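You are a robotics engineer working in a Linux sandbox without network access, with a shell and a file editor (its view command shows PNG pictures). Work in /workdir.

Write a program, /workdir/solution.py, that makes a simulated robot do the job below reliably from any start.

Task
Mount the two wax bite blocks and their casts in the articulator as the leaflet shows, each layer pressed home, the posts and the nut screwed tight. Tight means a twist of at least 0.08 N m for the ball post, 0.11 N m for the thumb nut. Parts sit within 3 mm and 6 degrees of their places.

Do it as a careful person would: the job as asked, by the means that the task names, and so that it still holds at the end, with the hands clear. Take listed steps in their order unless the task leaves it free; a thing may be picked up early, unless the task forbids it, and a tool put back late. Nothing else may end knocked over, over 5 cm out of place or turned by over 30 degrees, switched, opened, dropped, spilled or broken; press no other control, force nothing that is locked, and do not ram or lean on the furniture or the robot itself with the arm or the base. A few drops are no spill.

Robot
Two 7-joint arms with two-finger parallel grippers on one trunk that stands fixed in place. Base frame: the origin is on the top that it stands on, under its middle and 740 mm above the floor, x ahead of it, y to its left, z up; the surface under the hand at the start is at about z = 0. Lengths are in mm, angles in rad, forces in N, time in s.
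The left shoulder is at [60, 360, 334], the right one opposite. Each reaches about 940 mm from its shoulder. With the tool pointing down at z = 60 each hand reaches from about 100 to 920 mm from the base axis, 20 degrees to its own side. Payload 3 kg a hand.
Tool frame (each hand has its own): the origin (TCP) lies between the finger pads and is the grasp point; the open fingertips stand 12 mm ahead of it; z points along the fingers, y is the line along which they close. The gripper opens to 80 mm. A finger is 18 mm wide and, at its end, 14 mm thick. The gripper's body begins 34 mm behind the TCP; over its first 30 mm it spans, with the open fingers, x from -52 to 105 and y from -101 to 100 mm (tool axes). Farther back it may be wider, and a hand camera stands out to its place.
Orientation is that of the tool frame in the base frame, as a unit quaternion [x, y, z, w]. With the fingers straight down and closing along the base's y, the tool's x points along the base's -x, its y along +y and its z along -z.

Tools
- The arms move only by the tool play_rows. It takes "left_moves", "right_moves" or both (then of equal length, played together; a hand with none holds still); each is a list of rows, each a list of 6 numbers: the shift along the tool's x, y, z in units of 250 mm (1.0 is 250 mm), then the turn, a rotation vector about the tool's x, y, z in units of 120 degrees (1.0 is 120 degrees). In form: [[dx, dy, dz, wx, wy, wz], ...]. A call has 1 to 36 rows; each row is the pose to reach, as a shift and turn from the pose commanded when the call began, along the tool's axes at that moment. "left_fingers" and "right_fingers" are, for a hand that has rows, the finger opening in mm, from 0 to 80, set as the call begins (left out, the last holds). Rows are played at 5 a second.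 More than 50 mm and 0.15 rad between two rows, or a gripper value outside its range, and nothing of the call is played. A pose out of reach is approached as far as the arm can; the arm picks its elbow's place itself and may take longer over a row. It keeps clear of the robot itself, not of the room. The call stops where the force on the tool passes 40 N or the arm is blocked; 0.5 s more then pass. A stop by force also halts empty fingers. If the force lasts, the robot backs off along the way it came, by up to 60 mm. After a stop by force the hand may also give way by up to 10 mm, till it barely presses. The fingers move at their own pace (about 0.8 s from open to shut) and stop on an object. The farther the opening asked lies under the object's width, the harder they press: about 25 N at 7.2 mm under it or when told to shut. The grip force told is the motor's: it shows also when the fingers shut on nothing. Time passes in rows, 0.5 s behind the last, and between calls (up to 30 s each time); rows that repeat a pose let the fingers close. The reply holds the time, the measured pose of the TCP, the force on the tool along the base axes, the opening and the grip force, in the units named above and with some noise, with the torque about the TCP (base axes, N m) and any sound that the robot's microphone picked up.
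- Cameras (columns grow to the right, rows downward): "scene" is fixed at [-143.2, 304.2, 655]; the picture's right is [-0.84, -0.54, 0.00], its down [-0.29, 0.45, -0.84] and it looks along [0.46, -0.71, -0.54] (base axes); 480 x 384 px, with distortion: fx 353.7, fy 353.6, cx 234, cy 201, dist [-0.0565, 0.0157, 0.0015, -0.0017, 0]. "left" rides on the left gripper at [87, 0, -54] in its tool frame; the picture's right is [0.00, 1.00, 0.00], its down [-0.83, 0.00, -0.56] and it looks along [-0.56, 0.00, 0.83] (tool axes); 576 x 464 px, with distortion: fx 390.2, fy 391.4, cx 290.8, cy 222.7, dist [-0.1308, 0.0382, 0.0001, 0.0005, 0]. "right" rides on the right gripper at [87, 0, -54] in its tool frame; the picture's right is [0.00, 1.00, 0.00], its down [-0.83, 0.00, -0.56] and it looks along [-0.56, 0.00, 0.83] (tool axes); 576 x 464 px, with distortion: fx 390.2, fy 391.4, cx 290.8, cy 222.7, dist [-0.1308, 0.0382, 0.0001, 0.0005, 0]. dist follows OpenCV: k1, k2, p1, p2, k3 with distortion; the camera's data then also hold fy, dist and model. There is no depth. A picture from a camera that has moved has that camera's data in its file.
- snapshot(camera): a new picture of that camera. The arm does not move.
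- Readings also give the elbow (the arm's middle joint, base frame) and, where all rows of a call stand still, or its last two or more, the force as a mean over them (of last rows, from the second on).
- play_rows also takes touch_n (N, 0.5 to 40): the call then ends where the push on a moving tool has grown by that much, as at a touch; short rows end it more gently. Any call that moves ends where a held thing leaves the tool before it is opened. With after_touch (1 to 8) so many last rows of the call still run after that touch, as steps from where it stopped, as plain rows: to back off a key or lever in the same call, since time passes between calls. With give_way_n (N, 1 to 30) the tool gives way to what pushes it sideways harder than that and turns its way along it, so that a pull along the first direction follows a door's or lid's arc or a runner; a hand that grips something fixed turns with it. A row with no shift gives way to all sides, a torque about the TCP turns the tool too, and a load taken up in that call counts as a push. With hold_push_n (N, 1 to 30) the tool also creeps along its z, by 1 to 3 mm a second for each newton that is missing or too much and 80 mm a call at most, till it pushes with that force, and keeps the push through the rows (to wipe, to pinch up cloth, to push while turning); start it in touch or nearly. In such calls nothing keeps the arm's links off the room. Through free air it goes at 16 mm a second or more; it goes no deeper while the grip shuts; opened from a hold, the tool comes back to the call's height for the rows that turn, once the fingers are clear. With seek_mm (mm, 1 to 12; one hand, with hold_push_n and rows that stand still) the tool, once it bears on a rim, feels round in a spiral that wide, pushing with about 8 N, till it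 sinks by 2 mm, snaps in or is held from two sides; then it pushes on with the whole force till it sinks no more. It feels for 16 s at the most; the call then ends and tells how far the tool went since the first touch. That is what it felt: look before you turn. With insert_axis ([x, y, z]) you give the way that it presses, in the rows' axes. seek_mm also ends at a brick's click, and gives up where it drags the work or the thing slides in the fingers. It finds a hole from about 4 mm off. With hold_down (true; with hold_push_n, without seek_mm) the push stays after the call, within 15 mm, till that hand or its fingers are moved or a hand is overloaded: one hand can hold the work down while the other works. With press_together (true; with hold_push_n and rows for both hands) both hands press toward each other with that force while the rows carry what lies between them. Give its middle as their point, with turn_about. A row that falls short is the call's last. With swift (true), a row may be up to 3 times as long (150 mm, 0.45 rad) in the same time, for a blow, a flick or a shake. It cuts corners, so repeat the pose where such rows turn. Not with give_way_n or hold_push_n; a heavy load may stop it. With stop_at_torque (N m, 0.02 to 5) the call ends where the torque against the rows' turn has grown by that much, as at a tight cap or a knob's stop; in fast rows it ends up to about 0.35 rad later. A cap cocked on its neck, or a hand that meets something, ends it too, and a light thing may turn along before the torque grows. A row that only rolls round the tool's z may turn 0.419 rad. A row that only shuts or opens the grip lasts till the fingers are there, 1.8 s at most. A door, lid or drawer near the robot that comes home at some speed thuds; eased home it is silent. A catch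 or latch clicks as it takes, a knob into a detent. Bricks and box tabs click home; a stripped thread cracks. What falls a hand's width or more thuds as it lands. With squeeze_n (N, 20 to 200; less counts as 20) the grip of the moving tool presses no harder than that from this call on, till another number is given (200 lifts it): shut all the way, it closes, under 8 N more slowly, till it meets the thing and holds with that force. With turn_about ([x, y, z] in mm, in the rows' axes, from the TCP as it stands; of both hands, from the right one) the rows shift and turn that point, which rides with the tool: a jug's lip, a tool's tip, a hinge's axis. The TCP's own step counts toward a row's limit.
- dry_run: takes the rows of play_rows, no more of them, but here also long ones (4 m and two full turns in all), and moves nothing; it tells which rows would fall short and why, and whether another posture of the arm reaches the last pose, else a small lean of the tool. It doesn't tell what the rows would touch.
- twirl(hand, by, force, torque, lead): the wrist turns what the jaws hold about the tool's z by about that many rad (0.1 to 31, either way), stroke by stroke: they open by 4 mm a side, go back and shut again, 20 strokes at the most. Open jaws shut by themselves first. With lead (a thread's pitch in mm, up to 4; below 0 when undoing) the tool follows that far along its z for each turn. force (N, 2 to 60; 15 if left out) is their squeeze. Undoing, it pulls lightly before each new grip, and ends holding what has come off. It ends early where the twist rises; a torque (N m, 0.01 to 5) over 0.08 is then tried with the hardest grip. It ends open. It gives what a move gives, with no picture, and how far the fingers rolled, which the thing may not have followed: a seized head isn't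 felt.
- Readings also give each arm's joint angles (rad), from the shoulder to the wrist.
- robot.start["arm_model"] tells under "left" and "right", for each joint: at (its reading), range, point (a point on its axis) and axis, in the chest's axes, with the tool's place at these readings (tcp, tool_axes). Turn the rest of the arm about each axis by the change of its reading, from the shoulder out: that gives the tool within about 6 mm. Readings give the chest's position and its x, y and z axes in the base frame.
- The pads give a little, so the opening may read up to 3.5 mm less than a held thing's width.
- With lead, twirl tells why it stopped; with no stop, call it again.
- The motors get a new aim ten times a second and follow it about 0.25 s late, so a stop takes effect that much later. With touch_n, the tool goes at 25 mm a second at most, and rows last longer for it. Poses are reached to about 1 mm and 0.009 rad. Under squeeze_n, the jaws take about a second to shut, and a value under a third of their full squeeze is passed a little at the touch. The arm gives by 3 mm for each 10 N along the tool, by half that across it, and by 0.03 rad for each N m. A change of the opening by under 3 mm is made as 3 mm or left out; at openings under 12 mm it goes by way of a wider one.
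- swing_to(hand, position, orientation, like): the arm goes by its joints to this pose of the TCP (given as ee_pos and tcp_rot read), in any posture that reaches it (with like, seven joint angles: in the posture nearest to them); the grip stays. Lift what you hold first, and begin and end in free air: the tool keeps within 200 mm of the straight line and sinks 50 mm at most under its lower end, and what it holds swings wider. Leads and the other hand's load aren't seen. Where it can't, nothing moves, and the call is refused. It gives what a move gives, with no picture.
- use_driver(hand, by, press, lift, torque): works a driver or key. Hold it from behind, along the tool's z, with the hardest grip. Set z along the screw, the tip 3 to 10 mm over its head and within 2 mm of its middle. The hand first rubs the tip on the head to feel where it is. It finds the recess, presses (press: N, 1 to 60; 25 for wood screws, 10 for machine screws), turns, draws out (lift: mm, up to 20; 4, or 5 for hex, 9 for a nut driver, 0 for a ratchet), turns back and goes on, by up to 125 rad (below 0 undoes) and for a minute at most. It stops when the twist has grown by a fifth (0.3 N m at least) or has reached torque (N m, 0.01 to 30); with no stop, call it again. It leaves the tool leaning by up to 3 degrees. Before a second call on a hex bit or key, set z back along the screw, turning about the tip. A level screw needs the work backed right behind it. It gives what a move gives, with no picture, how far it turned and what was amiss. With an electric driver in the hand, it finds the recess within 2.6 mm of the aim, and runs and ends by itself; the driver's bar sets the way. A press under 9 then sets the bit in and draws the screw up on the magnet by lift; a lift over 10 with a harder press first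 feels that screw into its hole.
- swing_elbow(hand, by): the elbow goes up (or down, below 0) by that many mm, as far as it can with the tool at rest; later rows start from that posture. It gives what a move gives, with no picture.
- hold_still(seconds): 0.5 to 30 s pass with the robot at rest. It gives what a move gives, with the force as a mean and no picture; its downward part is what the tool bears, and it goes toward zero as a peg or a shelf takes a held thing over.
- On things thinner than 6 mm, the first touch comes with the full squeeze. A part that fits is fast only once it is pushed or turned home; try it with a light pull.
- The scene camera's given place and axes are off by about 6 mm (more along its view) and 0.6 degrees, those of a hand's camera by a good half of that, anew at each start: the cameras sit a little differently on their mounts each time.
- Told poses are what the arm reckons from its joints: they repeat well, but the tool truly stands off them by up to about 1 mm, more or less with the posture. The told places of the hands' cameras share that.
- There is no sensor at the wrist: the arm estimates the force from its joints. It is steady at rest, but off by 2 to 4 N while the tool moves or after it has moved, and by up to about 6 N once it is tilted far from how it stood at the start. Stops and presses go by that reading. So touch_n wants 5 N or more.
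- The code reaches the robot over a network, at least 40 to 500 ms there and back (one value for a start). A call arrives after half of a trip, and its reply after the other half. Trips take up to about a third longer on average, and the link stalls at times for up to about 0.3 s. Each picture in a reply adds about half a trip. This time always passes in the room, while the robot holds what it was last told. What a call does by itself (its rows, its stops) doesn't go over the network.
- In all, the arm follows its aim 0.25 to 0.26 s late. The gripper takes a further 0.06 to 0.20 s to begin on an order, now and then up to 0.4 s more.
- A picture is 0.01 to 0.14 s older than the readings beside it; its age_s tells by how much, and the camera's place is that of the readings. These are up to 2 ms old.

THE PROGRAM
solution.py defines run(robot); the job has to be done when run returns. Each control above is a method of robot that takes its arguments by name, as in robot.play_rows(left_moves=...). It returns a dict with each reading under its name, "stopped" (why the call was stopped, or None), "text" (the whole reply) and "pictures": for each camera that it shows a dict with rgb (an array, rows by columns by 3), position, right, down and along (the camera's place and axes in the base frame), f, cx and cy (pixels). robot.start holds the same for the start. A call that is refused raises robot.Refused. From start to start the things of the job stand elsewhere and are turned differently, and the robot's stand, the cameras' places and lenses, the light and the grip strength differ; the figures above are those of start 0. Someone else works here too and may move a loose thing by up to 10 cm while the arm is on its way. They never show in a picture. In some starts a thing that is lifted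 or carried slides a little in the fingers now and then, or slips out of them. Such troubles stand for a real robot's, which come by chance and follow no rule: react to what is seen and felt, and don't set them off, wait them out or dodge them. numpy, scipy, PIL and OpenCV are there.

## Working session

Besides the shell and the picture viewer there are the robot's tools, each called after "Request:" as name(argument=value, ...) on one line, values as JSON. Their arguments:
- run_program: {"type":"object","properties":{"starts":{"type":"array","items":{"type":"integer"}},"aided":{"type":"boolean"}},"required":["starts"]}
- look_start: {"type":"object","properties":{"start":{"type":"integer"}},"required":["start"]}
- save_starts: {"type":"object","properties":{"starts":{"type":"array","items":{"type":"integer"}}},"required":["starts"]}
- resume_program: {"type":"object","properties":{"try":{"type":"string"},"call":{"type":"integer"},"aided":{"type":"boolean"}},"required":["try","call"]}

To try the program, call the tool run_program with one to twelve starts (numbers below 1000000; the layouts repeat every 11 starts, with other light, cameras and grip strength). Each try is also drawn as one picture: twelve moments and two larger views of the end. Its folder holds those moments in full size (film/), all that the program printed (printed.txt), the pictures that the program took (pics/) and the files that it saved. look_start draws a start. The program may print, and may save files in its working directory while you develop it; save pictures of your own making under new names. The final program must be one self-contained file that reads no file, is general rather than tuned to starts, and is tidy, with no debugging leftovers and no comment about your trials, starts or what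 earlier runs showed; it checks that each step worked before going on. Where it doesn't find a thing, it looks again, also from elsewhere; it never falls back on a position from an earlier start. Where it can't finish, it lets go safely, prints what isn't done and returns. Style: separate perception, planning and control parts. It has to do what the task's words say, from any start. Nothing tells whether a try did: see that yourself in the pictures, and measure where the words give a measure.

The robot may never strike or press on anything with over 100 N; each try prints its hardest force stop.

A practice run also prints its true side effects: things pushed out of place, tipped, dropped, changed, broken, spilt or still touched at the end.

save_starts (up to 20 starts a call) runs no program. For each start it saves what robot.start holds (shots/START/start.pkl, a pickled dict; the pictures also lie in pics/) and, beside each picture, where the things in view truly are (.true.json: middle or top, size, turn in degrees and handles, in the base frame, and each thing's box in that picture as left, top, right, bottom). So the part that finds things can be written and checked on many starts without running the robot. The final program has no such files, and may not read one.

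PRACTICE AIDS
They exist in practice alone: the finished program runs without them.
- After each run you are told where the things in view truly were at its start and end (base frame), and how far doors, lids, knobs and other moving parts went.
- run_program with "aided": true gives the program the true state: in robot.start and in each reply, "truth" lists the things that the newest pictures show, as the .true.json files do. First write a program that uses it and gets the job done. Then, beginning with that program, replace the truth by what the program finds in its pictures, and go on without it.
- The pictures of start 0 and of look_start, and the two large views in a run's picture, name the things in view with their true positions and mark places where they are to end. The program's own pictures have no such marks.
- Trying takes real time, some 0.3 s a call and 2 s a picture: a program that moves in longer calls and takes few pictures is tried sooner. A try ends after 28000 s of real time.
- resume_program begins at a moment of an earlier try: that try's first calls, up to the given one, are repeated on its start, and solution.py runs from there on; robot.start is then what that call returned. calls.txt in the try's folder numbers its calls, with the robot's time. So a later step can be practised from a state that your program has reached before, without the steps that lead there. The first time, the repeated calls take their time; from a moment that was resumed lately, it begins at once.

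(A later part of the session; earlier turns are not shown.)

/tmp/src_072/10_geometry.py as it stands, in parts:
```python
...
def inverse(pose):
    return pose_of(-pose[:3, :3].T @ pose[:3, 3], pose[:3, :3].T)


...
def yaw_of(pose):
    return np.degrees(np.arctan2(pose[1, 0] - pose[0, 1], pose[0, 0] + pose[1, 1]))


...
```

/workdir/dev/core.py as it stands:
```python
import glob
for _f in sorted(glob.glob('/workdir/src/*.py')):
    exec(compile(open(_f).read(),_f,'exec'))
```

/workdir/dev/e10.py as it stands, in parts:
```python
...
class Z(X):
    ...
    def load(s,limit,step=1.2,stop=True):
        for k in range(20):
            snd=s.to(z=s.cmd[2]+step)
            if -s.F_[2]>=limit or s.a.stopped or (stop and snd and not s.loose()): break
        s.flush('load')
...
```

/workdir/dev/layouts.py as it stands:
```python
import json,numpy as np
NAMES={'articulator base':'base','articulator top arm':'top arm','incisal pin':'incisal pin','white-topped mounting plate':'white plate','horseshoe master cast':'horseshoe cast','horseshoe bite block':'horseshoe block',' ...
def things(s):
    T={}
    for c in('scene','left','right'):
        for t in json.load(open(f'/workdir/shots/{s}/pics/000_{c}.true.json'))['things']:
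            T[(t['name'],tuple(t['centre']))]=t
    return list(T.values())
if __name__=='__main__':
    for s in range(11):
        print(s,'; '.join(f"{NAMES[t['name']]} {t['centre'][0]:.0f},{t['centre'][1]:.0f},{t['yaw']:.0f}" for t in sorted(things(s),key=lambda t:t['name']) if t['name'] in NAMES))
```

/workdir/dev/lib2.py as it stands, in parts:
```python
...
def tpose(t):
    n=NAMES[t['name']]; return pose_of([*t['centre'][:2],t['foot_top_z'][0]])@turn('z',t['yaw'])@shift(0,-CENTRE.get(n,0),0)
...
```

Request:
run_program(starts=[60,61,62,63,64,65,66,67], aided=true)

```text
start 60: the program ran to its end; ended at 569 s after 315 calls; force stops 0; side effects: none; picture: runs/073_start60/film.png
truly, at the start (base frame, mm): articulator base middle [303.0, -149.0, 12.0], turned -89.0 degrees; articulator top arm middle [475.0, -162.0, 9.0], turned 0.0 degrees; incisal pin middle [372.0, -380.0, 69.0], turned -92.0 degrees; white-topped mounting plate middle [158.0, -69.0, 13.0], turned -94.0 degrees; horseshoe master cast middle [329.0, -21.0, 14.0], turned -93.0 degrees; horseshoe bite block middle [475.0, -29.0, 10.0], turned -77.0 degrees; palate bite block middle [164.0, -193.0, 10.0], turned -66.0 degrees; keyed master cast middle [314.0, -291.0, 13.0], turned -85.0 degrees; blue-topped mounting plate middle [464.0, -320.0, 19.0], turned -90.0 degrees; ball post middle [265.0, -376.0, 64.0], turned 88.0 degrees; ball post middle [320.0, -378.0, 64.0], turned 88.0 degrees; incisal table middle [373.0, 49.0, 7.0], turned 89.0 degrees; thumb nut middle [322.0, 63.0, 8.0], turned 86.0 degrees; orange towel middle [251.0, -583.0, 18.0], its own corners [[272.0, -569.0, 3.0], [321.0, -685.0, 12.0], [185.0, -613.0, 6.0], [235.0, -440.0, 3.0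]], 34% lying open; bite leaflet middle [642.0, -160.0, 133.0], turned -90.0 degrees; post holder middle [320.0, -378.0, 17.0], turned -92.0 degrees
truly, at the end (base frame, mm): articulator base middle [303.0, -149.0, 12.0], turned -89.0 degrees; articulator top arm middle [475.0, -162.0, 9.0], turned 0.0 degrees; incisal pin middle [372.0, -380.0, 69.0], turned -92.0 degrees; white-topped mounting plate middle [308.0, -149.0, 26.0], turned -89.0 degrees; horseshoe master cast middle [307.0, -149.0, 47.0], turned -89.0 degrees; horseshoe bite block middle [302.0, -150.0, 64.0], turned -89.0 degrees; palate bite block middle [302.0, -149.0, 84.0], turned -90.0 degrees; keyed master cast middle [307.0, -149.0, 100.0], turned -89.0 degrees; blue-topped mounting plate middle [308.0, -149.0, 127.0], turned -89.0 degrees; ball post middle [361.0, -248.0, 9.0], turned 135.0 degrees; ball post middle [320.0, -378.0, 64.0], turned 88.0 degrees; incisal table middle [373.0, 49.0, 7.0], turned 89.0 degrees; thumb nut middle [322.0, 63.0, 8.0], turned 86.0 degrees
Trying again: the first ball post does not go down onto its seat.
Stopped: not found: the second ball post. Not done: first ball post, second ball post, incisal table, top arm, thumb nut, incisal pin.
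569s 8 snaps 2 pops 1 thuds whip 0,-0,-0 y0 | horc 0,-0,-0 y0 | horb 1,-0,-1 y0 | palb -0,-0,-0 y-1 | keyc 0,-0,-0 y0 | blup 0,-0,-1 y0 | posp 50,-13,-15 t90 | posp 150,-13,-15 t90 | inct -197,136,-13 | topa 14,167,-120 y89 | thun -212,18,-136 | incp 232,128,-20 t3

start 61: the program ran to its end; ended at 1495 s after 591 calls; force stops 0; side effects: none; picture: runs/073_start61/film.png
truly, at the start (base frame, mm): articulator base middle [287.0, -165.0, 12.0], turned -91.0 degrees; articulator top arm middle [475.0, -162.0, 9.0], turned 0.0 degrees; incisal pin middle [479.0, -397.0, 69.0], turned -95.0 degrees; white-topped mounting plate middle [144.0, -146.0, 13.0], turned -76.0 degrees; horseshoe master cast middle [328.0, -17.0, 14.0], turned -96.0 degrees; horseshoe bite block middle [450.0, 2.0, 10.0], turned -74.0 degrees; palate bite block middle [222.0, -287.0, 10.0], turned -81.0 degrees; keyed master cast middle [334.0, -287.0, 13.0], turned -82.0 degrees; blue-topped mounting plate middle [414.0, -305.0, 19.0], turned -91.0 degrees; ball post middle [373.0, -387.0, 64.0], turned 85.0 degrees; ball post middle [428.0, -392.0, 64.0], turned 85.0 degrees; incisal table middle [217.0, 56.0, 7.0], turned 104.0 degrees; thumb nut middle [227.0, -4.0, 8.0], turned 102.0 degrees; bite leaflet middle [642.0, -160.0, 133.0], turned -90.0 degrees; orange towel middle [251.0, -583.0, 18.0], its own corners [[272.0, -569.0, 3.0], [321.0, -685.0, 12.0], [185.0, -613.0, 6.0], [235.0, -440.0, 3.0]], 34% lying open; post holder middle [428.0, -392.0, 17.0], turned -95.0 degrees
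truly, at the end (base frame, mm): articulator base middle [287.0, -163.0, 12.0], turned -91.0 degrees; articulator top arm middle [289.0, -162.0, 128.0], turned -92.0 degrees; incisal pin middle [479.0, -397.0, 69.0], turned -95.0 degrees; white-topped mounting plate middle [292.0, -163.0, 26.0], turned -90.0 degrees; horseshoe master cast middle [291.0, -163.0, 47.0], turned -90.0 degrees; horseshoe bite block middle [285.0, -162.0, 64.0], turned -90.0 degrees; palate bite block middle [285.0, -162.0, 84.0], turned -89.0 degrees; keyed master cast middle [290.0, -162.0, 100.0], turned -91.0 degrees; blue-topped mounting plate middle [291.0, -162.0, 127.0], turned -90.0 degrees; ball post middle [355.0, -214.0, 71.0], turned -78.0 degrees; ball post middle [356.0, -114.0, 71.0], turned -36.0 degrees; incisal table middle [224.0, -163.0, 20.0], turned -16.0 degrees; thumb nut middle [227.0, -4.0, 8.0], turned 102.0 degrees
Trying again: there is no room to take the thumb nut and put it on.
Trying again: there is no room to take the thumb nut and put it on.
Trying again: there is no room to take the thumb nut and put it on.
Trying again: there is no room to take the thumb nut and put it on.
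Trying again: there is no room to take the thumb nut and put it on.
Trying again: there is no room to take the thumb nut and put it on.
Trying again: there is no room to take the thumb nut and put it on.
Stopped: there is no room to take the thumb nut and put it on. Not done: thumb nut, incisal pin.
1494s 8 snaps 1 pops 0 thuds whip -0,-0,-0 y1 | horc -0,-0,-0 y1 | horb -1,-1,-1 y1 | palb -1,-1,-0 y2 | keyc -1,-1,-0 y0 | blup -1,-1,-1 y1 | posp -0,-0,-0 | posp -0,-1,-0 | inct 1,0,-0 | topa -1,-1,-1 y-1 | thun -158,-68,-136 | incp 231,259,-20 t3

start 62: the program ran to its end; ended at 1529 s after 603 calls; force stops 0; side effects: none; picture: runs/073_start62/film.png
truly, at the start (base frame, mm): articulator base middle [272.0, -153.0, 12.0], turned -88.0 degrees; articulator top arm middle [475.0, -162.0, 9.0], turned 0.0 degrees; incisal pin middle [344.0, -370.0, 69.0], turned -87.0 degrees; white-topped mounting plate middle [178.0, -25.0, 13.0], turned -72.0 degrees; horseshoe master cast middle [329.0, -7.0, 14.0], turned -96.0 degrees; horseshoe bite block middle [417.0, -26.0, 10.0], turned -107.0 degrees; palate bite block middle [127.0, -206.0, 10.0], turned -66.0 degrees; keyed master cast middle [334.0, -283.0, 13.0], turned -86.0 degrees; blue-topped mounting plate middle [424.0, -332.0, 19.0], turned -103.0 degrees; ball post middle [237.0, -375.0, 64.0], turned 93.0 degrees; ball post middle [292.0, -372.0, 64.0], turned 93.0 degrees; incisal table middle [175.0, 51.0, 7.0], turned 79.0 degrees; thumb nut middle [418.0, 82.0, 8.0], turned 111.0 degrees; bite leaflet middle [647.0, -173.0, 133.0], turned -90.0 degrees; knock-out disc middle [435.0, 130.0, 4.0], turned -90.0 degrees; waxed lower denture middle [340.0, 130.0, 11.0], turned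 -84.0 degrees
truly, at the end (base frame, mm): articulator base middle [274.0, -152.0, 12.0], turned -89.0 degrees; articulator top arm middle [276.0, -153.0, 128.0], turned -89.0 degrees; incisal pin middle [210.0, -155.0, 90.0], turned 92.0 degrees; white-topped mounting plate middle [279.0, -152.0, 26.0], turned -89.0 degrees; horseshoe master cast middle [278.0, -152.0, 47.0], turned -89.0 degrees; horseshoe bite block middle [272.0, -152.0, 64.0], turned -93.0 degrees; palate bite block middle [272.0, -152.0, 85.0], turned -92.0 degrees; keyed master cast middle [278.0, -153.0, 101.0], turned -91.0 degrees; blue-topped mounting plate middle [279.0, -153.0, 127.0], turned -91.0 degrees; ball post middle [342.0, -101.0, 71.0], turned 159.0 degrees; ball post middle [343.0, -201.0, 71.0], turned -154.0 degrees; incisal table middle [211.0, -153.0, 20.0], turned -11.0 degrees; thumb nut middle [279.0, -153.0, 144.0], turned -158.0 degrees
Trying again: the palate bite block is not where it was.
The articulator is assembled.
1529s 9 snaps 2 pops 0 thuds whip 0,-0,-0 y0 | horc 0,-0,-0 y0 | horb -0,-1,-0 y-4 | palb -0,-1,1 y-3 | keyc 1,-0,-0 y-2 | blup 1,-0,-1 y-2 | posp 0,-1,-0 | posp 0,-0,-0 | inct -0,-0,-0 | topa 1,-1,-1 y0 | thun 1,-0,0 | incp 2,-1,-0

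start 63: the program ran to its end; ended at 2078 s after 794 calls; force stops 3, the hardest at 68 N; side effects: none; picture: runs/073_start63/film.png
truly, at the start (base frame, mm): articulator base middle [277.0, -462.0, 12.0], turned -96.0 degrees; articulator top arm middle [465.0, -457.0, 9.0], turned 2.0 degrees; incisal pin middle [405.0, -675.0, 69.0], turned -78.0 degrees; white-topped mounting plate middle [200.0, -319.0, 13.0], turned -84.0 degrees; horseshoe master cast middle [330.0, -335.0, 14.0], turned -89.0 degrees; horseshoe bite block middle [462.0, -306.0, 10.0], turned -108.0 degrees; palate bite block middle [184.0, -604.0, 10.0], turned -113.0 degrees; keyed master cast middle [324.0, -592.0, 13.0], turned -90.0 degrees; blue-topped mounting plate middle [420.0, -595.0, 19.0], turned -94.0 degrees; ball post middle [301.0, -697.0, 64.0], turned 102.0 degrees; ball post middle [354.0, -685.0, 64.0], turned 102.0 degrees; incisal table middle [167.0, -223.0, 7.0], turned 79.0 degrees; thumb nut middle [315.0, -249.0, 8.0], turned 79.0 degrees; flasking leaflet middle [642.0, 145.0, 133.0], turned -90.0 degrees; flask lid middle [490.0, -30.0, 6.0], turned -90.0 degrees; orange towel middle [251.0, -883.0, 18.0], its own corners [[272.0, -869.0, 3.0], [321.0, -985.0, 12.0], [185.0, -913.0, 6.0], [235.0, -740.0, 3.0]], 34% lying open
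truly, at the end (base frame, mm): articulator base middle [394.0, -476.0, 12.0], turned -89.0 degrees; articulator top arm middle [397.0, -475.0, 128.0], turned -89.0 degrees; incisal pin middle [331.0, -477.0, 90.0], turned -60.0 degrees; white-topped mounting plate middle [399.0, -476.0, 26.0], turned -89.0 degrees; horseshoe master cast middle [398.0, -476.0, 47.0], turned -88.0 degrees; horseshoe bite block middle [392.0, -476.0, 64.0], turned -89.0 degrees; palate bite block middle [392.0, -476.0, 85.0], turned -90.0 degrees; keyed master cast middle [398.0, -476.0, 101.0], turned -89.0 degrees; blue-topped mounting plate middle [399.0, -476.0, 127.0], turned -89.0 degrees; ball post middle [464.0, -525.0, 71.0], turned -164.0 degrees; ball post middle [462.0, -425.0, 71.0], turned -108.0 degrees; incisal table middle [331.0, -477.0, 20.0], turned 104.0 degrees; thumb nut middle [399.0, -476.0, 144.0], turned 76.0 degrees
The articulator is assembled.
2078s 21 snaps 14 pops 0 thuds whip 0,-0,-0 y0 | horc 0,-0,-0 y1 | horb -0,-1,-0 y0 | palb -0,-1,-0 y-1 | keyc 0,-0,1 y0 | blup 0,-0,0 y0 | posp 0,0,-0 | posp 0,-0,-0 | inct -0,-0,-0 | topa -1,1,0 y0 | thun 0,-0,0 | incp -0,-0,-0

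start 64: the program ran to its end; ended at 2050 s after 1188 calls; force stops 1, the hardest at 60 N; side effects: none; picture: runs/073_start64/film.png
truly, at the start (base frame, mm): articulator base middle [288.0, -158.0, 12.0], turned -96.0 degrees; articulator top arm middle [461.0, -161.0, 9.0], turned -1.0 degrees; incisal pin middle [394.0, -392.0, 69.0], turned -94.0 degrees; white-topped mounting plate middle [165.0, -31.0, 13.0], turned -88.0 degrees; horseshoe master cast middle [326.0, -19.0, 14.0], turned -93.0 degrees; horseshoe bite block middle [441.0, 6.0, 10.0], turned -59.0 degrees; palate bite block middle [143.0, -226.0, 10.0], turned -85.0 degrees; keyed master cast middle [333.0, -304.0, 13.0], turned -98.0 degrees; blue-topped mounting plate middle [455.0, -296.0, 19.0], turned -99.0 degrees; ball post middle [288.0, -384.0, 64.0], turned 86.0 degrees; ball post middle [343.0, -388.0, 64.0], turned 86.0 degrees; incisal table middle [242.0, 55.0, 7.0], turned 76.0 degrees; thumb nut middle [306.0, 60.0, 8.0], turned 82.0 degrees; bite leaflet middle [646.0, -118.0, 133.0], turned -90.0 degrees; post holder middle [343.0, -388.0, 17.0], turned -94.0 degrees; knock-out disc middle [435.0, 130.0, 4.0], turned -90.0 degrees
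truly, at the end (base frame, mm): articulator base middle [287.0, -158.0, 12.0], turned -97.0 degrees; articulator top arm middle [139.0, -122.0, 9.0], turned 3.0 degrees; incisal pin middle [394.0, -392.0, 69.0], turned -95.0 degrees; white-topped mounting plate middle [292.0, -158.0, 26.0], turned -97.0 degrees; horseshoe master cast middle [291.0, -158.0, 47.0], turned -97.0 degrees; horseshoe bite block middle [286.0, -157.0, 64.0], turned -98.0 degrees; palate bite block middle [284.0, -156.0, 85.0], turned -96.0 degrees; keyed master cast middle [290.0, -156.0, 101.0], turned -98.0 degrees; blue-topped mounting plate middle [291.0, -156.0, 127.0], turned -98.0 degrees; ball post middle [361.0, -116.0, 71.0], turned -19.0 degrees; ball post middle [349.0, -216.0, 71.0], turned -134.0 degrees; incisal table middle [224.0, -150.0, 20.0], turned -31.0 degrees; thumb nut middle [306.0, 60.0, 8.0], turned 82.0 degrees
Trying again: the first ball post does not go down onto its seat.
Trying again: the top arm does not go down onto its seat.
Trying again: the top arm does not go down onto its seat.
Trying again: the left hand was stopped as it rose.
Trying again: the top arm does not go down onto its seat.
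Trying again: the top arm does not go down onto its seat.
Trying again: the top arm does not go down onto its seat.
Trying again: the top arm does not go down onto its seat.
Stopped: the top arm does not go down onto its seat. Not done: top arm, thumb nut, incisal pin.
2050s 11 snaps 4 pops 1 thuds whip -1,-0,-0 y0 | horc -0,-0,-0 y0 | horb -1,-0,-0 y-1 | palb -2,-2,-0 y1 | keyc -2,-1,1 y-1 | blup -2,-1,0 y-1 | posp 0,-0,-0 | posp -1,-1,-0 | inct -0,-1,-0 | topa -20,-157,-120 y100 | thun -219,-13,-136 | incp 219,198,-20 t3

start 65: the program ran to its end; ended at 1458 s after 581 calls; force stops 0; side effects: none; picture: runs/073_start65/film.png
truly, at the start (base frame, mm): articulator base middle [285.0, -170.0, 12.0], turned -95.0 degrees; articulator top arm middle [475.0, -162.0, 9.0], turned 0.0 degrees; incisal pin middle [322.0, -382.0, 69.0], turned -93.0 degrees; white-topped mounting plate middle [161.0, -34.0, 13.0], turned -113.0 degrees; horseshoe master cast middle [328.0, -23.0, 14.0], turned -102.0 degrees; horseshoe bite block middle [452.0, -3.0, 10.0], turned -55.0 degrees; palate bite block middle [121.0, -184.0, 10.0], turned -102.0 degrees; keyed master cast middle [314.0, -301.0, 13.0], turned -87.0 degrees; blue-topped mounting plate middle [451.0, -325.0, 19.0], turned -113.0 degrees; ball post middle [216.0, -376.0, 64.0], turned 87.0 degrees; ball post middle [271.0, -379.0, 64.0], turned 87.0 degrees; incisal table middle [249.0, -38.0, 7.0], turned 57.0 degrees; thumb nut middle [327.0, 58.0, 8.0], turned 81.0 degrees; bite leaflet middle [648.0, -152.0, 133.0], turned -90.0 degrees; orange towel middle [251.0, -583.0, 18.0], its own corners [[272.0, -569.0, 3.0], [321.0, -685.0, 12.0], [185.0, -613.0, 6.0], [235.0,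 -440.0, 3.0]], 34% lying open; knock-out disc middle [435.0, 130.0, 4.0], turned -90.0 degrees
truly, at the end (base frame, mm): articulator base middle [285.0, -169.0, 12.0], turned -96.0 degrees; articulator top arm middle [287.0, -169.0, 128.0], turned -96.0 degrees; incisal pin middle [322.0, -382.0, 69.0], turned -93.0 degrees; white-topped mounting plate middle [290.0, -170.0, 26.0], turned -96.0 degrees; horseshoe master cast middle [289.0, -170.0, 47.0], turned -96.0 degrees; horseshoe bite block middle [284.0, -169.0, 63.0], turned -96.0 degrees; keyed master cast middle [290.0, -168.0, 100.0], turned -96.0 degrees; blue-topped mounting plate middle [290.0, -168.0, 127.0], turned -95.0 degrees; ball post middle [349.0, -226.0, 71.0], turned -3.0 degrees; incisal table middle [223.0, -163.0, 20.0], turned 112.0 degrees; thumb nut middle [272.0, -163.0, 148.0], turned -85.0 degrees
Trying again: the thumb nut is not where it was.
Trying again: there is no room to take the thumb nut and put it on.
Trying again: there is no room to take the thumb nut and put it on.
Trying again: there is no room to take the thumb nut and put it on.
Trying again: there is no room to take the thumb nut and put it on.
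Trying again: there is no room to take the thumb nut and put it on.
Trying again: there is no room to take the thumb nut and put it on.
Stopped: there is no room to take the thumb nut and put it on. Not done: thumb nut, incisal pin.
1458s 10 snaps 3 pops 0 thuds whip 0,0,0 y0 | horc 1,0,0 y0 | horb 0,-0,-1 y0 | palb -1,-0,0 y3 | keyc -2,1,-0 y0 | blup -2,-0,-0 y1 | posp -0,1,0 | posp -0,0,0 | inct 1,1,0 | topa -0,-1,-0 y0 | thun -5,-19,-6 t90 | incp 208,122,-20 t3

start 66: the program ran to its end; ended at 2685 s after 1926 calls; force stops 8, the hardest at 42 N; side effects: none; picture: runs/073_start66/film.png
truly, at the start (base frame, mm): articulator base middle [262.0, -453.0, 12.0], turned -86.0 degrees; articulator top arm middle [475.0, -462.0, 9.0], turned 0.0 degrees; incisal pin middle [269.0, -672.0, 69.0], turned -90.0 degrees; white-topped mounting plate middle [184.0, -316.0, 13.0], turned -89.0 degrees; horseshoe master cast middle [315.0, -329.0, 14.0], turned -90.0 degrees; horseshoe bite block middle [400.0, -329.0, 10.0], turned -84.0 degrees; palate bite block middle [238.0, -591.0, 10.0], turned -95.0 degrees; keyed master cast middle [336.0, -593.0, 13.0], turned -76.0 degrees; blue-topped mounting plate middle [434.0, -612.0, 19.0], turned -103.0 degrees; ball post middle [163.0, -673.0, 64.0], turned 90.0 degrees; ball post middle [218.0, -672.0, 64.0], turned 90.0 degrees; incisal table middle [155.0, -234.0, 7.0], turned 80.0 degrees; thumb nut middle [301.0, -236.0, 8.0], turned 99.0 degrees; flasking leaflet middle [642.0, 145.0, 133.0], turned -90.0 degrees; flask lid middle [490.0, -30.0, 6.0], turned -90.0 degrees; clamp spring middle [491.0, 90.0, 21.0], turned -90.0 degrees
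truly, at the end (base frame, mm): articulator base middle [401.0, -452.0, 12.0], turned -92.0 degrees; articulator top arm middle [459.0, -282.0, 9.0], turned 0.0 degrees; incisal pin middle [269.0, -672.0, 69.0], turned -90.0 degrees; white-topped mounting plate middle [406.0, -452.0, 26.0], turned -92.0 degrees; horseshoe master cast middle [405.0, -452.0, 47.0], turned -92.0 degrees; horseshoe bite block middle [392.0, -448.0, 63.0], turned -93.0 degrees; palate bite block middle [392.0, -447.0, 84.0], turned -94.0 degrees; keyed master cast middle [397.0, -447.0, 100.0], turned -94.0 degrees; blue-topped mounting plate middle [434.0, -612.0, 19.0], turned -103.0 degrees; ball post middle [163.0, -673.0, 64.0], turned 90.0 degrees; ball post middle [218.0, -672.0, 64.0], turned 90.0 degrees; incisal table middle [155.0, -234.0, 7.0], turned 80.0 degrees; thumb nut middle [301.0, -236.0, 8.0], turned 99.0 degrees
Trying again: the keyed cast is not down on its seat.
Trying again: the keyed cast is not down on its seat.
Trying again: the keyed cast is not down on its seat.
Trying again: the keyed cast is not down on its seat.
Trying again: the keyed cast is not down on its seat.
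Trying again: the keyed cast is not down on its seat.
Trying again: the keyed cast is not down on its seat.
Stopped: the keyed cast is not down on its seat. Not done: keyed cast, blue-topped plate, first ball post, second ball post, incisal table, top arm, thumb nut, incisal pin.
2684s 5 snaps 1 pops 0 thuds whip -0,-0,0 y0 | horc -0,-0,0 y0 | horb -4,-8,-2 y-1 t1 | palb -5,-8,-1 y-2 t1 | keyc -5,-8,-1 y-2 t1 | blup 159,34,-108 y-11 | posp 176,-244,-7 | posp 276,-244,-7 | inct -209,-190,-13 | topa -174,47,-120 y92 | thun -212,-112,-136 | incp 224,-61,-20 t3

start 67: the program ran to its end; ended at 3104 s after 2124 calls; force stops 6, the hardest at 41 N; side effects: none; picture: runs/073_start67/film.png
truly, at the start (base frame, mm): articulator base middle [254.0, -170.0, 12.0], turned -93.0 degrees; articulator top arm middle [475.0, -162.0, 9.0], turned 0.0 degrees; incisal pin middle [399.0, -375.0, 69.0], turned -78.0 degrees; white-topped mounting plate middle [216.0, -39.0, 13.0], turned -92.0 degrees; horseshoe master cast middle [317.0, -34.0, 14.0], turned -95.0 degrees; horseshoe bite block middle [418.0, -25.0, 10.0], turned -84.0 degrees; palate bite block middle [205.0, -299.0, 10.0], turned -110.0 degrees; keyed master cast middle [321.0, -295.0, 13.0], turned -88.0 degrees; blue-topped mounting plate middle [410.0, -295.0, 19.0], turned -89.0 degrees; ball post middle [295.0, -397.0, 64.0], turned 102.0 degrees; ball post middle [349.0, -386.0, 64.0], turned 102.0 degrees; incisal table middle [150.0, 20.0, 7.0], turned 93.0 degrees; thumb nut middle [430.0, 44.0, 8.0], turned 108.0 degrees; bite leaflet middle [642.0, -160.0, 133.0], turned -90.0 degrees; post holder middle [349.0, -386.0, 17.0], turned -78.0 degrees; knock-out disc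 middle [435.0, 130.0, 4.0], turned -90.0 degrees
truly, at the end (base frame, mm): articulator base middle [254.0, -170.0, 12.0], turned -93.0 degrees; articulator top arm middle [475.0, -162.0, 9.0], turned 0.0 degrees; incisal pin middle [399.0, -375.0, 69.0], turned -78.0 degrees; white-topped mounting plate middle [259.0, -170.0, 26.0], turned -93.0 degrees; horseshoe master cast middle [258.0, -170.0, 47.0], turned -92.0 degrees; horseshoe bite block middle [245.0, -162.0, 63.0], turned -98.0 degrees; palate bite block middle [245.0, -161.0, 84.0], turned -98.0 degrees; keyed master cast middle [251.0, -160.0, 100.0], turned -98.0 degrees; blue-topped mounting plate middle [410.0, -295.0, 19.0], turned -89.0 degrees; ball post middle [295.0, -397.0, 64.0], turned 102.0 degrees; ball post middle [349.0, -386.0, 64.0], turned 102.0 degrees; incisal table middle [150.0, 20.0, 7.0], turned 93.0 degrees; thumb nut middle [430.0, 44.0, 8.0], turned 108.0 degrees
Trying again: the white-topped plate is not where it was.
Trying again: the keyed cast is not down on its seat.
Trying again: the keyed cast is not down on its seat.
Trying again: the keyed cast is not down on its seat.
Trying again: the keyed cast is not down on its seat.
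Trying again: the keyed cast is not down on its seat.
Trying again: the keyed cast is not down on its seat.
Trying again: the keyed cast is not down on its seat.
Stopped: the keyed cast is not down on its seat. Not done: keyed cast, blue-topped plate, first ball post, second ball post, incisal table, top arm, thumb nut, incisal pin.
3104s 5 snaps 1 pops 0 thuds whip -0,-0,-0 y0 | horc -0,-0,-0 y1 | horb -8,-9,-4 y-5 t5 | palb -9,-9,-3 y-5 t5 | keyc -10,-8,-3 y-5 t5 | blup 117,157,-108 y4 | posp 161,37,-7 | posp 261,37,-7 | inct -184,-51,-13 | topa -22,215,-120 y93 | thun -223,160,-136 | incp 197,219,-20 t3
```

```bash
cd /workdir; t(){ awk -v a="$2" -v b="$3" '$0~a{k=1} k&&$0~b&&n++>0{exit} k' runs/$1/trace.txt; }; for s in 66 67; do echo "## $s"; sed -n '/===== horseshoe bite/,$p' runs/073_start$s/trace.txt | grep -v "fit \|towards_\|mounted_hold\|take " | cut -c1-250 | head -34; done
```

```text
## 66
[120 210s] ===== horseshoe bite block
[128 225s]    grasp w=10.0 f=31.3
[132 231s] put_on r w10 y105 t18 r0
[146 248s]    ! heard: snap
[146 248s]    press over floor 7.5:0(1) 7.5:0(0) 6.8:0(2) 5.4:0(2) 5.4:0(1) 4.6:0(1) 4.1:1(1) 3.1:1(3)
[147 249s] lower [ 414.  -433.1   79.    11.6  163.4] -> 0.14
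[150 253s] inspect horseshoe bite block [-0.1 -0.1 -0.3  0.2  2.1]
[150 253s] press_home horseshoe bite block
[150 253s] TRUE whip -0,-0,0 y0 | horc -0,-0,0 y0 | horb 0,-1,0 y1 loose 0
[150 253s] ===== palate bite block
[157 270s]    grasp w=48.3 f=18.4
[160 275s] put_on r w51 y180 t33 r0
[177 295s]    ! heard: snap
[177 295s]    press over floor 8.6:1(1) 8.6:1(1) 7.5:-0(0) 6.5:0(1) 6.5:0(0) 5.4:-0(0) 4.4:-1(1) 4.4:-1(1) 3.2:0(1) 2.9:1(0) 2.4:2(1)
[178 296s] lower [ 400.1 -449.9   93.1   87.6  145.8] -> -0.62
[181 301s] inspect palate bite block [-0.6  0.1 -1.8  0.6  1.5]
[181 301s] press_home palate bite block
[181 301s] TRUE whip -0,-0,0 y0 | horc -0,-0,0 y0 | horb 0,-1,0 y1 | palb 0,-1,0 y0 loose 0
[181 301s] ===== keyed cast
[189 318s]    grasp w=65.6 f=30.8
[193 325s] put_on r w66 y90 t0 r0
[208 342s]    ! heard: snap, pop
[215 350s]    press over floor 9.2:0(0) 8.0:-1(0) 7.7:-0(0) 7.0:-0(1) 5.6:-1(0) 5.7:-1(0) 4.3:0(0) 4.3:-0(0) 2.9:-0(1) 2.8:-1(1) 2.7:3(1) 2.7:3(1) 2.6:6(2) 2.6:6(2) 2.6:9(3) 2.6:11(2)
[216 352s] lower [ 415.7 -453.4  107.9  138.1  179.9] -> -0.37
[219 357s] inspect keyed cast [-0.5 -0.3 -0.1  0.5  0.5]
[219 357s] press_home keyed cast
[223 360s] inspect keyed cast [-0.5 -0.3 -0.1  0.4  0.4]
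[238 381s]    press over floor 14.9:0(0) 14.0:0(1) 13.3:0(1) 11.2:-0(1) 10.5:1(1) 10.5:2(0) 10.3:8(2) 10.3:11(3) 10.3:13(1) 10.2:16(2) 10.2:18(2) 10.2:23(2) 10.2:25(1) 10.2:28(1)
[241 386s] inspect keyed cast [-1.  -0.4  0.1  0.3  0.4]
[243 386s] inspect keyed cast [-1.  -0.5  0.   0.3  0.4]
[259 408s]    press over floor 14.7:-0(1) 13.8:-1(1) 12.2:-0(2) 11.2:-0(2) 10.6:1(3) 10.6:5(5) 10.6:7(1) 10.6:9(1) 10.6:12(2) 10.6:15(3) 10.5:19(4) 10.5:21(3) 10.5:24(3) 10.5:26(1) 10.5:28(3)
[272 426s] inspect keyed cast [-1.7 -4.  -0.5  0.2  0.5]
[274 426s] inspect keyed cast [-1.8 -4.5 -0.6  0.2  0.4]
[291 449s]    press over floor 15.1:-1(1) 14.1:-0(1) 13.1:0(1) 11.7:-0(1) 10.7:0(1) 10.4:2(2) 10.4:5(2) 10.4:8(4) 10.3:13(3) 10.3:15(1) 10.4:18(2) 10.3:19(2) 10.3:22(1) 10.3:27(2) 10.3:29(1) 10.3:32(1)
## 67
[110 195s] ===== horseshoe bite block
[117 212s]    grasp w=9.8 f=27.5
[121 220s] put_on l w10 y255 t0 r0
[136 239s]    ! heard: snap
[136 239s]    press over floor 8.5:0(0) 7.8:0(0) 6.4:1(1) 6.4:1(1) 5.4:0(1) 4.9:0(1) 3.9:0(1) 3.9:0(1) 2.8:2(2)
[137 240s] lower [ 263.  -191.2   75.9  145.   179.5] -> -0.24
[140 244s] inspect horseshoe bite block [-0.9 -0.8 -1.4 -1.   1. ]
[140 244s] press_home horseshoe bite block
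[140 244s] TRUE whip -0,-0,-0 y0 | horc -0,-0,-0 y1 | horb 0,-1,-0 y0 loose 0
[140 244s] ===== palate bite block
[148 261s]    grasp w=62.0 f=16.6
[152 268s] put_on l w62 y270 t-14 r0
[166 285s]    ! heard: snap
[166 285s]    press over floor 7.9:0(0) 7.9:0(0) 6.9:0(1) 5.8:1(1) 5.8:1(1) 4.7:1(1) 4.3:3(1) 3.5:2(1)
[167 286s] lower [ 262.1 -171.1   91.8  176.   166. ] -> 0.54
[170 290s] inspect palate bite block [0.3 0.1 0.6 0.7 1. ]
[170 290s] press_home palate bite block
[170 290s] TRUE whip -0,-0,-0 y0 | horc -0,-0,-0 y1 | horb 0,-1,-0 y0 | palb 0,-1,-0 y0 loose 0
[170 290s] ===== keyed cast
[178 306s]    grasp w=58.6 f=28.3
[182 314s] put_on l w58 y0 t0 r0
[197 331s]    ! heard: snap, pop
[204 340s]    press over floor 8.9:0(0) 8.1:0(0) 6.7:0(1) 6.9:0(1) 5.3:0(1) 5.4:0(1) 4.8:2(0) 4.8:2(0) 3.5:2(0) 3.4:4(1) 3.4:4(1) 3.4:6(2) 3.3:7(1) 3.3:7(1) 3.3:10(2) 3.3:12(1)
[205 341s] lower [ 258.2 -171.8  107.9  152.7  179.5] -> 0.32
[208 346s] inspect keyed cast [-0.3  0.2  0.3  0.   0.5]
[208 346s] press_home keyed cast
[212 352s] inspect keyed cast [-0.1  0.2 -0.1  0.1  0.2]
[229 375s]    press over floor 14.8:-0(0) 13.4:0(0) 12.4:-0(0) 11.0:0(0) 10.4:2(0) 10.4:6(1) 10.3:8(2) 10.4:10(1) 10.3:11(1) 10.3:14(2) 10.3:18(3) 10.3:19(1) 10.3:20(1) 10.3:22(1) 10.3:24(0) 10.3:28(2)
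[232 380s] inspect keyed cast [-1.6 -0.2 -0.3  0.2  0.2]
[235 382s] inspect keyed cast [-1.6 -0.2 -0.3  0.2  0.2]
[252 405s]    press over floor 15.1:-0(0) 13.5:-0(0) 12.4:-1(0) 11.2:-1(0) 10.7:1(0) 10.7:4(1) 10.7:6(2) 10.7:8(2) 10.7:10(0) 10.7:12(1) 10.7:16(3) 10.7:18(2) 10.7:19(1) 10.7:21(1) 10.7:23(1) 10.7:27(2)
[265 422s] inspect keyed cast [-2.  -0.7 -0.4 -0.7  0.1]
[268 428s] inspect keyed cast [-2.2 -0.9  0.4 -0.5  0.2]
[289 456s]    press over floor 15.0:-0(0) 13.9:-0(1) 12.5:-0(1) 11.5:-0(0) 10.2:0(1) 10.2:2(1) 10.2:6(3) 10.2:8(2) 10.2:10(3) 10.1:12(2) 10.1:13(1) 10.2:16(1) 10.2:18(0) 10.1:21(0) 10.2:22(1) 10.2:24(2) 10.2:26(1) 10.1:30(1) 10.1:32(1) 10.1:34(1)
```

```bash
cd /workdir; for s in 60 61 62 64 65; do echo "## $s"; grep -v "fit \|towards_\|mounted_hold\|take \|inspect" runs/073_start$s/trace.txt | awk '/=====/{h=$0} /heard:.*pop/{if(h){print h;h=""};k=1} k&&/heard|press over|press_home|straighten|TRUE whip/{print} /TRUE whip/{k=0}' | sed -E 's/ \| posp.*loose/ loose/; s/whip[^|]*\| //; s/press over floor( [0-9.-]+:-?[01]\([0-9]\))*/press/' | cut -c1-260; done
```

```text
## 60
[182 322s] ===== blue-topped plate
[203 361s]    ! heard: pop
[204 363s]    ! heard: snap
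[212 374s]    ! heard: snap
[212 374s]    press 3.6:2(1) 3.6:3(1) 3.5:8(2) 3.4:8(1) 3.4:10(1) 3.1:12(2) 3.1:14(0) 3.0:16(1) 2.3:19(1)
[213 376s]    ! heard: pop
[214 378s]    ! heard: snap
[216 381s] press_home blue-topped plate
[216 381s] TRUE horc 0,-0,-0 y0 | horb 1,-0,-1 y0 | palb -0,-0,-0 y-1 | keyc 0,-0,-0 y0 | blup 0,-0,-1 y0 loose 0
## 61
[220 423s] ===== blue-topped plate
[249 476s]    ! heard: pop
[250 478s]    ! heard: snap
[252 482s] press_home blue-topped plate
[252 482s] TRUE horc -1,-0,-0 y0 | horb -2,-1,-1 y0 | palb -2,-1,-0 y1 | keyc -2,-1,-0 y0 | blup -2,-1,-1 y0 loose 0
## 62
[466 1056s] ===== thumb nut
[532 1304s]    ! heard: pop | fingers rolled: 0.716 | strokes: 1 | stopped: it has come off its thread and is still held
[533 1306s]    ! heard: snap
[539 1335s]    ! heard: pop | fingers rolled: 0.541 | strokes: 1 | stopped: it has come off its thread and is still held
[545 1355s]    ! heard: snap | fingers rolled: 1.396 | strokes: 2
[561 1439s] press_home thumb nut
[561 1439s] TRUE horc 0,-0,-0 y0 | horb -0,-1,-0 y-4 | palb -0,-1,1 y-3 | keyc 1,-0,-0 y-2 | blup 1,-0,-1 y-2 loose 0
## 64
[208 310s] ===== blue-topped plate
[229 342s]    ! heard: pop
[236 350s]    ! heard: snap
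[240 355s]    press 6.6:2(2) 4.6:-1(1) 4.4:2(2) 4.4:4(2) 4.3:7(3) 4.4:9(3) 4.3:12(2) 4.2:14(1) 3.3:13(1) 3.3:15(2) 3.3:17(1) 3.3:18(1) 3.2:22(0)
[244 362s] press_home blue-topped plate
[266 390s]    press 14.2:2(1) 13.1:2(1) 11.8:1(0) 10.5:1(1) 10.1:4(2) 10.1:6(2) 10.1:7(1) 10.1:12(2) 10.1:13(1) 10.1:15(1) 10.1:17(2) 10.0:18(2) 10.0:22(1) 10.0:24(1) 10.0:25(1) 10.0:27(1)
[288 418s]    press 10.1:3(2) 10.1:6(3) 10.0:8(3) 10.0:12(3) 10.0:14(2) 10.0:16(2) 10.0:16(2) 10.0:18(1) 9.9:20(2) 9.9:24(1) 9.9:26(1)
[325 462s]    press 12.0:-2(1) 11.0:-2(1) 10.2:-1(0) 10.1:1(0) 10.1:3(1) 10.0:8(3) 10.0:9(2) 10.0:11(1) 10.0:13(2) 10.0:14(1) 10.0:18(2) 10.0:19(1) 10.0:21(2) 10.0:23(2) 9.9:24(1) 9.9:28(1) 9.8:30(0) 9.9:31(2) 9.9:33(2)
[326 463s]    ! heard: pop, pop | stopped in row 3 (left hand): the force on the tool passed its limit at 60 N (the readings are from after the stop); the commanded pose is now the measured one
[327 466s]    ! heard: snap, snap
[346 488s]    press 11.4:2(1) 10.0:2(1) 9.9:4(1) 9.9:6(1) 9.8:8(1) 9.8:12(1) 9.8:14(1) 9.8:16(2) 9.8:18(3) 9.8:20(2)
[350 492s]    ! heard: pop
[351 494s]    ! heard: snap, snap
[354 499s] TRUE horc -0,-0,0 y0 | horb 0,-0,0 y-1 | palb -2,-2,0 y1 | keyc -1,-1,1 y-2 | blup -1,-1,0 y-2 loose 0
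## 65
[201 384s] ===== blue-topped plate
[223 426s]    ! heard: pop
[224 428s]    ! heard: snap
[231 438s]    ! heard: snap, pop, pop
[232 440s]    ! heard: snap, snap
[232 440s]    press 4.8:3(4) 4.8:5(3) 4.7:7(2) 4.7:9(2) 4.6:11(3) 4.7:13(1) 4.7:14(1) 4.3:18(1) 3.2:17(1) 3.2:19(1)
[236 447s] press_home blue-topped plate
[236 447s] TRUE horc -0,-0,-0 y0 | horb -1,-0,-1 y0 | palb -1,-0,-0 y3 | keyc -1,-0,-0 y0 | blup -1,-0,-1 y0 loose 0
```

```bash
cd /workdir; for s in 63; do echo "## $s"; grep -v "fit \|towards_\|mounted_hold\|take \|inspect" runs/073_start$s/trace.txt | awk '/=====/{h=$0} /heard:.*pop/{if(h){print h;h=""};k=1} k&&/heard|press over|press_home|straighten|TRUE whip|stopped in/{print} /TRUE whip/{k=0}' | sed -E 's/ \| posp.*loose/ loose/; s/whip[^|]*\| //; s/press over floor( [0-9.-]+:-?[01]\([0-9]\))*/press/' | cut -c1-200; done
```

```text
## 63
[208 414s] ===== blue-topped plate
[230 454s]    ! heard: pop
[231 456s]    ! heard: snap
[236 464s]    ! heard: snap
[236 464s]    press 4.0:3(1) 4.0:6(2) 3.9:9(3) 3.8:10(1) 3.8:13(2) 2.8:15(3)
[240 471s] press_home blue-topped plate
[240 471s] TRUE horc -1,0,0 y1 | horb -0,-0,-1 y-1 | palb -0,-2,0 y0 | keyc 0,-1,-0 y0 | blup 0,-1,-0 y0 loose 0
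[534 1350s] ===== thumb nut
[554 1396s]    ! heard: pop
[557 1401s]    press 10.9:2(1) 10.8:5(1) 10.5:10(1)
[588 1537s]    ! heard: pop | fingers rolled: 1.396 | strokes: 2 | stopped: it has come off its thread and is still held
[589 1540s]    ! heard: snap
[633 1763s] press_home thumb nut
[648 1794s]    ! heard: snap, pop, pop
[652 1800s]    ! stopped in row 2 (right hand): the force on the tool passed its limit at 54 N (the readings are from after the stop); the commanded pose is now the measured one
[652 1800s]    press 9.5:4(0) 9.4:7(1) 9.6:10(1) 8.5:8(3) 8.4:13(2) 8.2:15(5) 8.3:18(5) 8.4:-2(1)
[653 1802s]    ! heard: snap
[667 1830s]    ! heard: pop
[671 1836s]    ! stopped in row 3 (right hand): the force on the tool passed its limit at 59 N (the readings are from after the stop); the commanded pose is now the measured one
[671 1836s]    press 9.6:2(2) 9.6:5(3) 9.6:8(4) 9.5:2(0) 9.2:12(4) 9.5:15(5) 9.1:17(4) 9.1:-1(1)
[672 1838s]    ! heard: snap
[686 1866s]    ! heard: pop
[687 1867s]    ! heard: pop
[688 1869s]    ! heard: snap, snap, snap
[688 1869s]    press 9.6:2(2) 9.5:5(2) 9.5:7(1) 9.2:8(1) 9.3:12(2) 10.1:18(1)
[689 1871s]    ! heard: pop
[704 1900s]    ! heard: snap, pop
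[707 1904s]    press 9.6:2(1) 9.6:6(2) 9.5:9(3) 9.5:11(0) 9.9:13(1) 9.9:18(2) 9.9:20(2) 9.9:21(0)
[711 1910s]    ! heard: pop, pop
[713 1914s]    ! heard: snap, snap
[737 1958s]    ! heard: pop, pop | stopped in row 3 (right hand): the force on the tool passed its limit at 68 N (the readings are from after the stop); the commanded pose is now the measured one
[737 1958s]    press 9.5:2(2) 9.5:6(2) 9.5:9(2) 9.5:13(1) 9.4:16(3) 9.4:18(2) 9.4:20(1) 9.4:22(1) 8.5:2(2)
[738 1961s]    ! heard: snap, snap
[754 1990s]    ! heard: snap
[754 1990s]    press 9.9:3(3) 9.9:6(4) 9.9:7(2) 9.9:10(2) 9.8:15(4) 9.5:16(5)
[757 1996s] TRUE horc 0,-0,-0 y1 | horb -0,-1,-0 y0 | palb -0,-0,-0 y-1 | keyc 0,-0,1 y0 | blup 0,-0,0 y0 loose 0
```

```bash
cd /workdir; cat > /tmp/lv.py <<'E'
import sys,pickle; sys.path.insert(0,'/workdir/dev')
from lib2 import *
for run in sys.argv[2:]:
    L=pickle.load(open(f'/workdir/runs/{run}/log.pkl','rb')); T={}; last=None; print('##',run); k=0
    for e in L:
        for t in e['truth'] or []:
            if t['name'] in NAMES: T[NAMES[t['name']]]=t
        if 'base' not in T: continue
        B=inverse(tpose(T['base'])); o=[]; prev=np.zeros(3)
        for p in LEAFLET[1:6]:
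            if p.kind not in T: break
            d=inverse(p.seat)@B@tpose(T[p.kind])
            if np.linalg.norm(d[:3,3])>12 or d[2,3]>3: break
            r=d[:3,3]-prev; prev=d[:3,3]; o.append((*r,yaw_of(d)))
        o=np.array(o)
        if len(o)>1 and (last is None or len(o)!=len(last) or np.abs(o-last)[:,:3].max()>.29):
            print(e['n'],' | '.join(f'{a:4.1f} {b:4.1f} {c:4.1f} y{d:4.1f}' for a,b,c,d in o[1:])); last=o; k+=1
            if k>=int(sys.argv[1]): break
E
python /tmp/lv.py 9 073_start66 073_start67 073_start60 073_start61 073_start64 043_start57; python - <<'E'
import pickle,sys; sys.path.insert(0,'/workdir/dev')
import core
L=pickle.load(open('/workdir/runs/073_start66/log.pkl','rb')); print([t for t in L[30]['truth'] if 'bite block' in t['name']][:1])
E
```

```text
## 073_start66
150  0.2 -1.2  0.0 y 1.0
181  0.2 -1.2  0.0 y 1.0 | -0.0 -0.0  0.0 y 0.0
219  0.2 -1.2 -1.0 y 1.0 | -0.0 -0.0  1.0 y 0.0 | -0.2  1.2 -0.3 y 0.0
241 -0.7 -2.2 -1.0 y 1.0 | -0.1  1.0  1.0 y 0.0 | -0.2  0.2 -0.3 y 1.0
272 -1.7 -4.3 -1.0 y 0.0 | -0.0  1.0  1.0 y 0.0 |  0.8  0.2 -0.3 y 0.0
304 -2.6 -5.3 -1.0 y 0.0 |  0.0  0.0  1.0 y 0.0 |  0.8  0.2 -0.3 y 0.0
332 -1.6 -6.3 -1.0 y 0.0 | -1.0 -0.0  1.0 y 0.0 |  0.8  1.2 -0.3 y 0.0
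357 -2.7 -5.3 -1.0 y-1.0 |  0.0  0.0  1.0 y-1.0 |  0.9  0.2 -0.3 y-1.0
387 -2.6 -6.3 -1.0 y-1.0 |  0.0  0.0  1.0 y-1.0 |  0.8  1.2 -0.3 y-1.0
## 073_start67
140  0.3 -1.2  0.0 y 0.0
170  0.3 -1.2  0.0 y 0.0 |  0.0  0.0 -0.0 y 0.0
208  0.3 -1.2 -1.0 y 0.0 | -0.1  1.0  1.0 y 0.0 | -0.3  0.2 -0.3 y 0.0
232 -1.7 -1.3 -1.0 y 0.0 |  0.0  0.0  1.0 y 0.0 |  0.7  1.2 -0.3 y 0.0
265 -1.7 -1.3 -1.0 y 0.0 | -0.0  0.0  1.0 y-1.0 | -0.2  0.2 -0.3 y-1.0
302 -1.7 -2.3 -1.0 y-2.0 |  0.0  0.0  1.0 y-2.0 | -0.2  0.2 -0.3 y-2.0
333 -2.6 -3.3 -1.0 y-2.0 | -0.1  1.0  1.0 y-2.0 |  0.8  0.2 -0.3 y-2.0
371 -4.6 -4.4 -3.0 y-2.0 | -1.0 -0.1  1.0 y-2.0 | -0.2  0.2  0.7 y-2.0
404 -4.6 -5.4 -2.0 y-3.0 |  0.0  0.0  1.0 y-3.0 | -0.1  0.2 -0.3 y-3.0
## 073_start60
120 -0.1 -0.2 -0.0 y-1.0
152 -0.1 -0.2 -0.0 y-1.0 |  0.0  0.0  0.0 y-1.0
182 -0.1 -0.2 -0.0 y-1.0 |  0.0  0.0  0.0 y-1.0 |  0.1  0.2  0.7 y 0.0
216  0.9 -0.2 -1.0 y 0.0 | -1.0  0.0  1.0 y-1.0 |  0.1  0.2 -0.3 y 0.0 |  0.0 -0.0 -0.2 y 0.0
## 073_start61
155  0.1 -1.2  0.0 y 0.0
190  1.1 -1.2  0.0 y 0.0 |  0.0  0.0 -0.0 y 1.0
220  1.1 -1.2  0.0 y 0.0 |  0.0  0.0 -0.0 y 1.0 | -0.1  1.2  0.7 y 0.0
252 -0.9 -1.2 -1.0 y 0.0 |  0.0  0.0  1.0 y 1.0 | -0.1  0.2 -0.3 y 0.0 | -0.0 -0.0 -0.2 y 0.0
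284 -1.9 -1.2 -1.0 y 0.0 |  0.0  0.0  1.0 y 1.0 | -0.1  1.2 -0.3 y 0.0 |  1.0 -1.0 -0.2 y 0.0
321 -1.8 -1.2 -1.0 y 1.0 |  0.0  0.0  1.0 y 1.0 | -0.1  1.2 -0.3 y 0.0 | -0.0 -0.0 -0.2 y 0.0
370 -1.0 -1.2 -1.0 y 0.0 |  0.0  0.0  1.0 y 1.0 | -0.0  0.2 -0.3 y 0.0 |  0.0  0.0 -0.2 y 0.0
## 073_start64
144 -0.5 -0.3  0.0 y 0.0
177 -0.5 -0.3  0.0 y 0.0 |  0.1  0.0  0.0 y 2.0
208 -0.4 -1.3 -1.0 y 0.0 |  0.1  0.0  1.0 y 2.0 | -0.6  0.2 -0.3 y 0.0
244 -1.4 -1.4 -1.0 y 0.0 |  0.1  0.0  1.0 y 2.0 |  0.4  0.3 -0.3 y 0.0 | -0.1 -0.0 -0.2 y 0.0
269 -1.3 -2.4 -1.0 y 0.0 | -0.9 -0.1  1.0 y 2.0 |  0.4  0.3 -0.3 y 0.0 | -0.1 -0.0 -0.2 y 0.0
301 -2.3 -2.5 -1.0 y-1.0 |  0.1  0.0  1.0 y 1.0 | -0.5  0.2 -0.3 y-2.0 | -0.1 -0.0 -0.2 y-2.0
329  0.5 -0.2  0.0 y-1.0 | -1.7 -2.2  0.0 y 1.0 | -0.6  1.2  0.7 y-2.0 | -0.1 -0.0 -0.2 y-2.0
354  0.5 -0.2  0.0 y-1.0 | -1.7 -2.2  0.0 y 1.0 |  0.4  1.3  0.7 y-2.0 | -0.1 -0.0 -0.2 y-2.0
457 -0.3 -1.3  0.0 y-1.0 | -1.8 -1.2 -0.0 y 1.0 |  0.2  1.3  0.7 y-1.0 | -0.1 -0.0 -0.2 y-1.0
## 043_start57
113  0.1 -0.2  0.0 y 1.0
162  0.1 -0.2  0.0 y 1.0 | -0.0 -0.0  0.0 y 0.0
189  0.1 -0.2  0.0 y 1.0 | -0.0 -0.0  0.0 y 0.0 | -0.0  0.2  0.7 y 1.0
221  1.1 -0.2 -1.0 y 1.0 | -0.0 -0.0  1.0 y 0.0 | -0.0  1.2 -0.3 y 1.0 | -1.0 -1.0  1.8 y 0.0
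239 -0.9 -0.2 -1.0 y 1.0 | -0.0 -0.0  1.0 y 0.0 |  0.0  0.2 -0.3 y 0.0 |  0.0  0.0 -0.2 y 0.0
308 -1.1 -0.2 -1.0 y 0.0 | -0.0  0.0  1.0 y-1.0 |  0.1  0.2 -0.3 y 0.0 |  0.0 -0.0 -0.2 y 0.0
346 -1.1 -0.2 -1.0 y 0.0 |  0.0  0.0  1.0 y 0.0 |  0.1  0.2 -0.3 y 0.0 |  0.0 -0.0 -0.2 y 0.0
420 -1.1 -1.2 -1.0 y 0.0 |  0.0  0.0  1.0 y 0.0 |  0.1  1.2 -0.3 y 0.0 |  0.0 -0.0 -0.2 y 0.0
736 -1.3 -0.2 -1.0 y-5.0 | -1.0  0.0  1.0 y-5.0 |  0.3 -0.8 -1.3 y-5.0 | -0.1  0.0  0.8 y-5.0
[{'name': 'horseshoe bite block', 'centre': [399.0, -452.0, 64.0], 'size': [65.0, 51.0, 21.0], 'yaw': -91.0, 'tilt': 0, 'foot_top_z': [54.0, 74.0]}]
```

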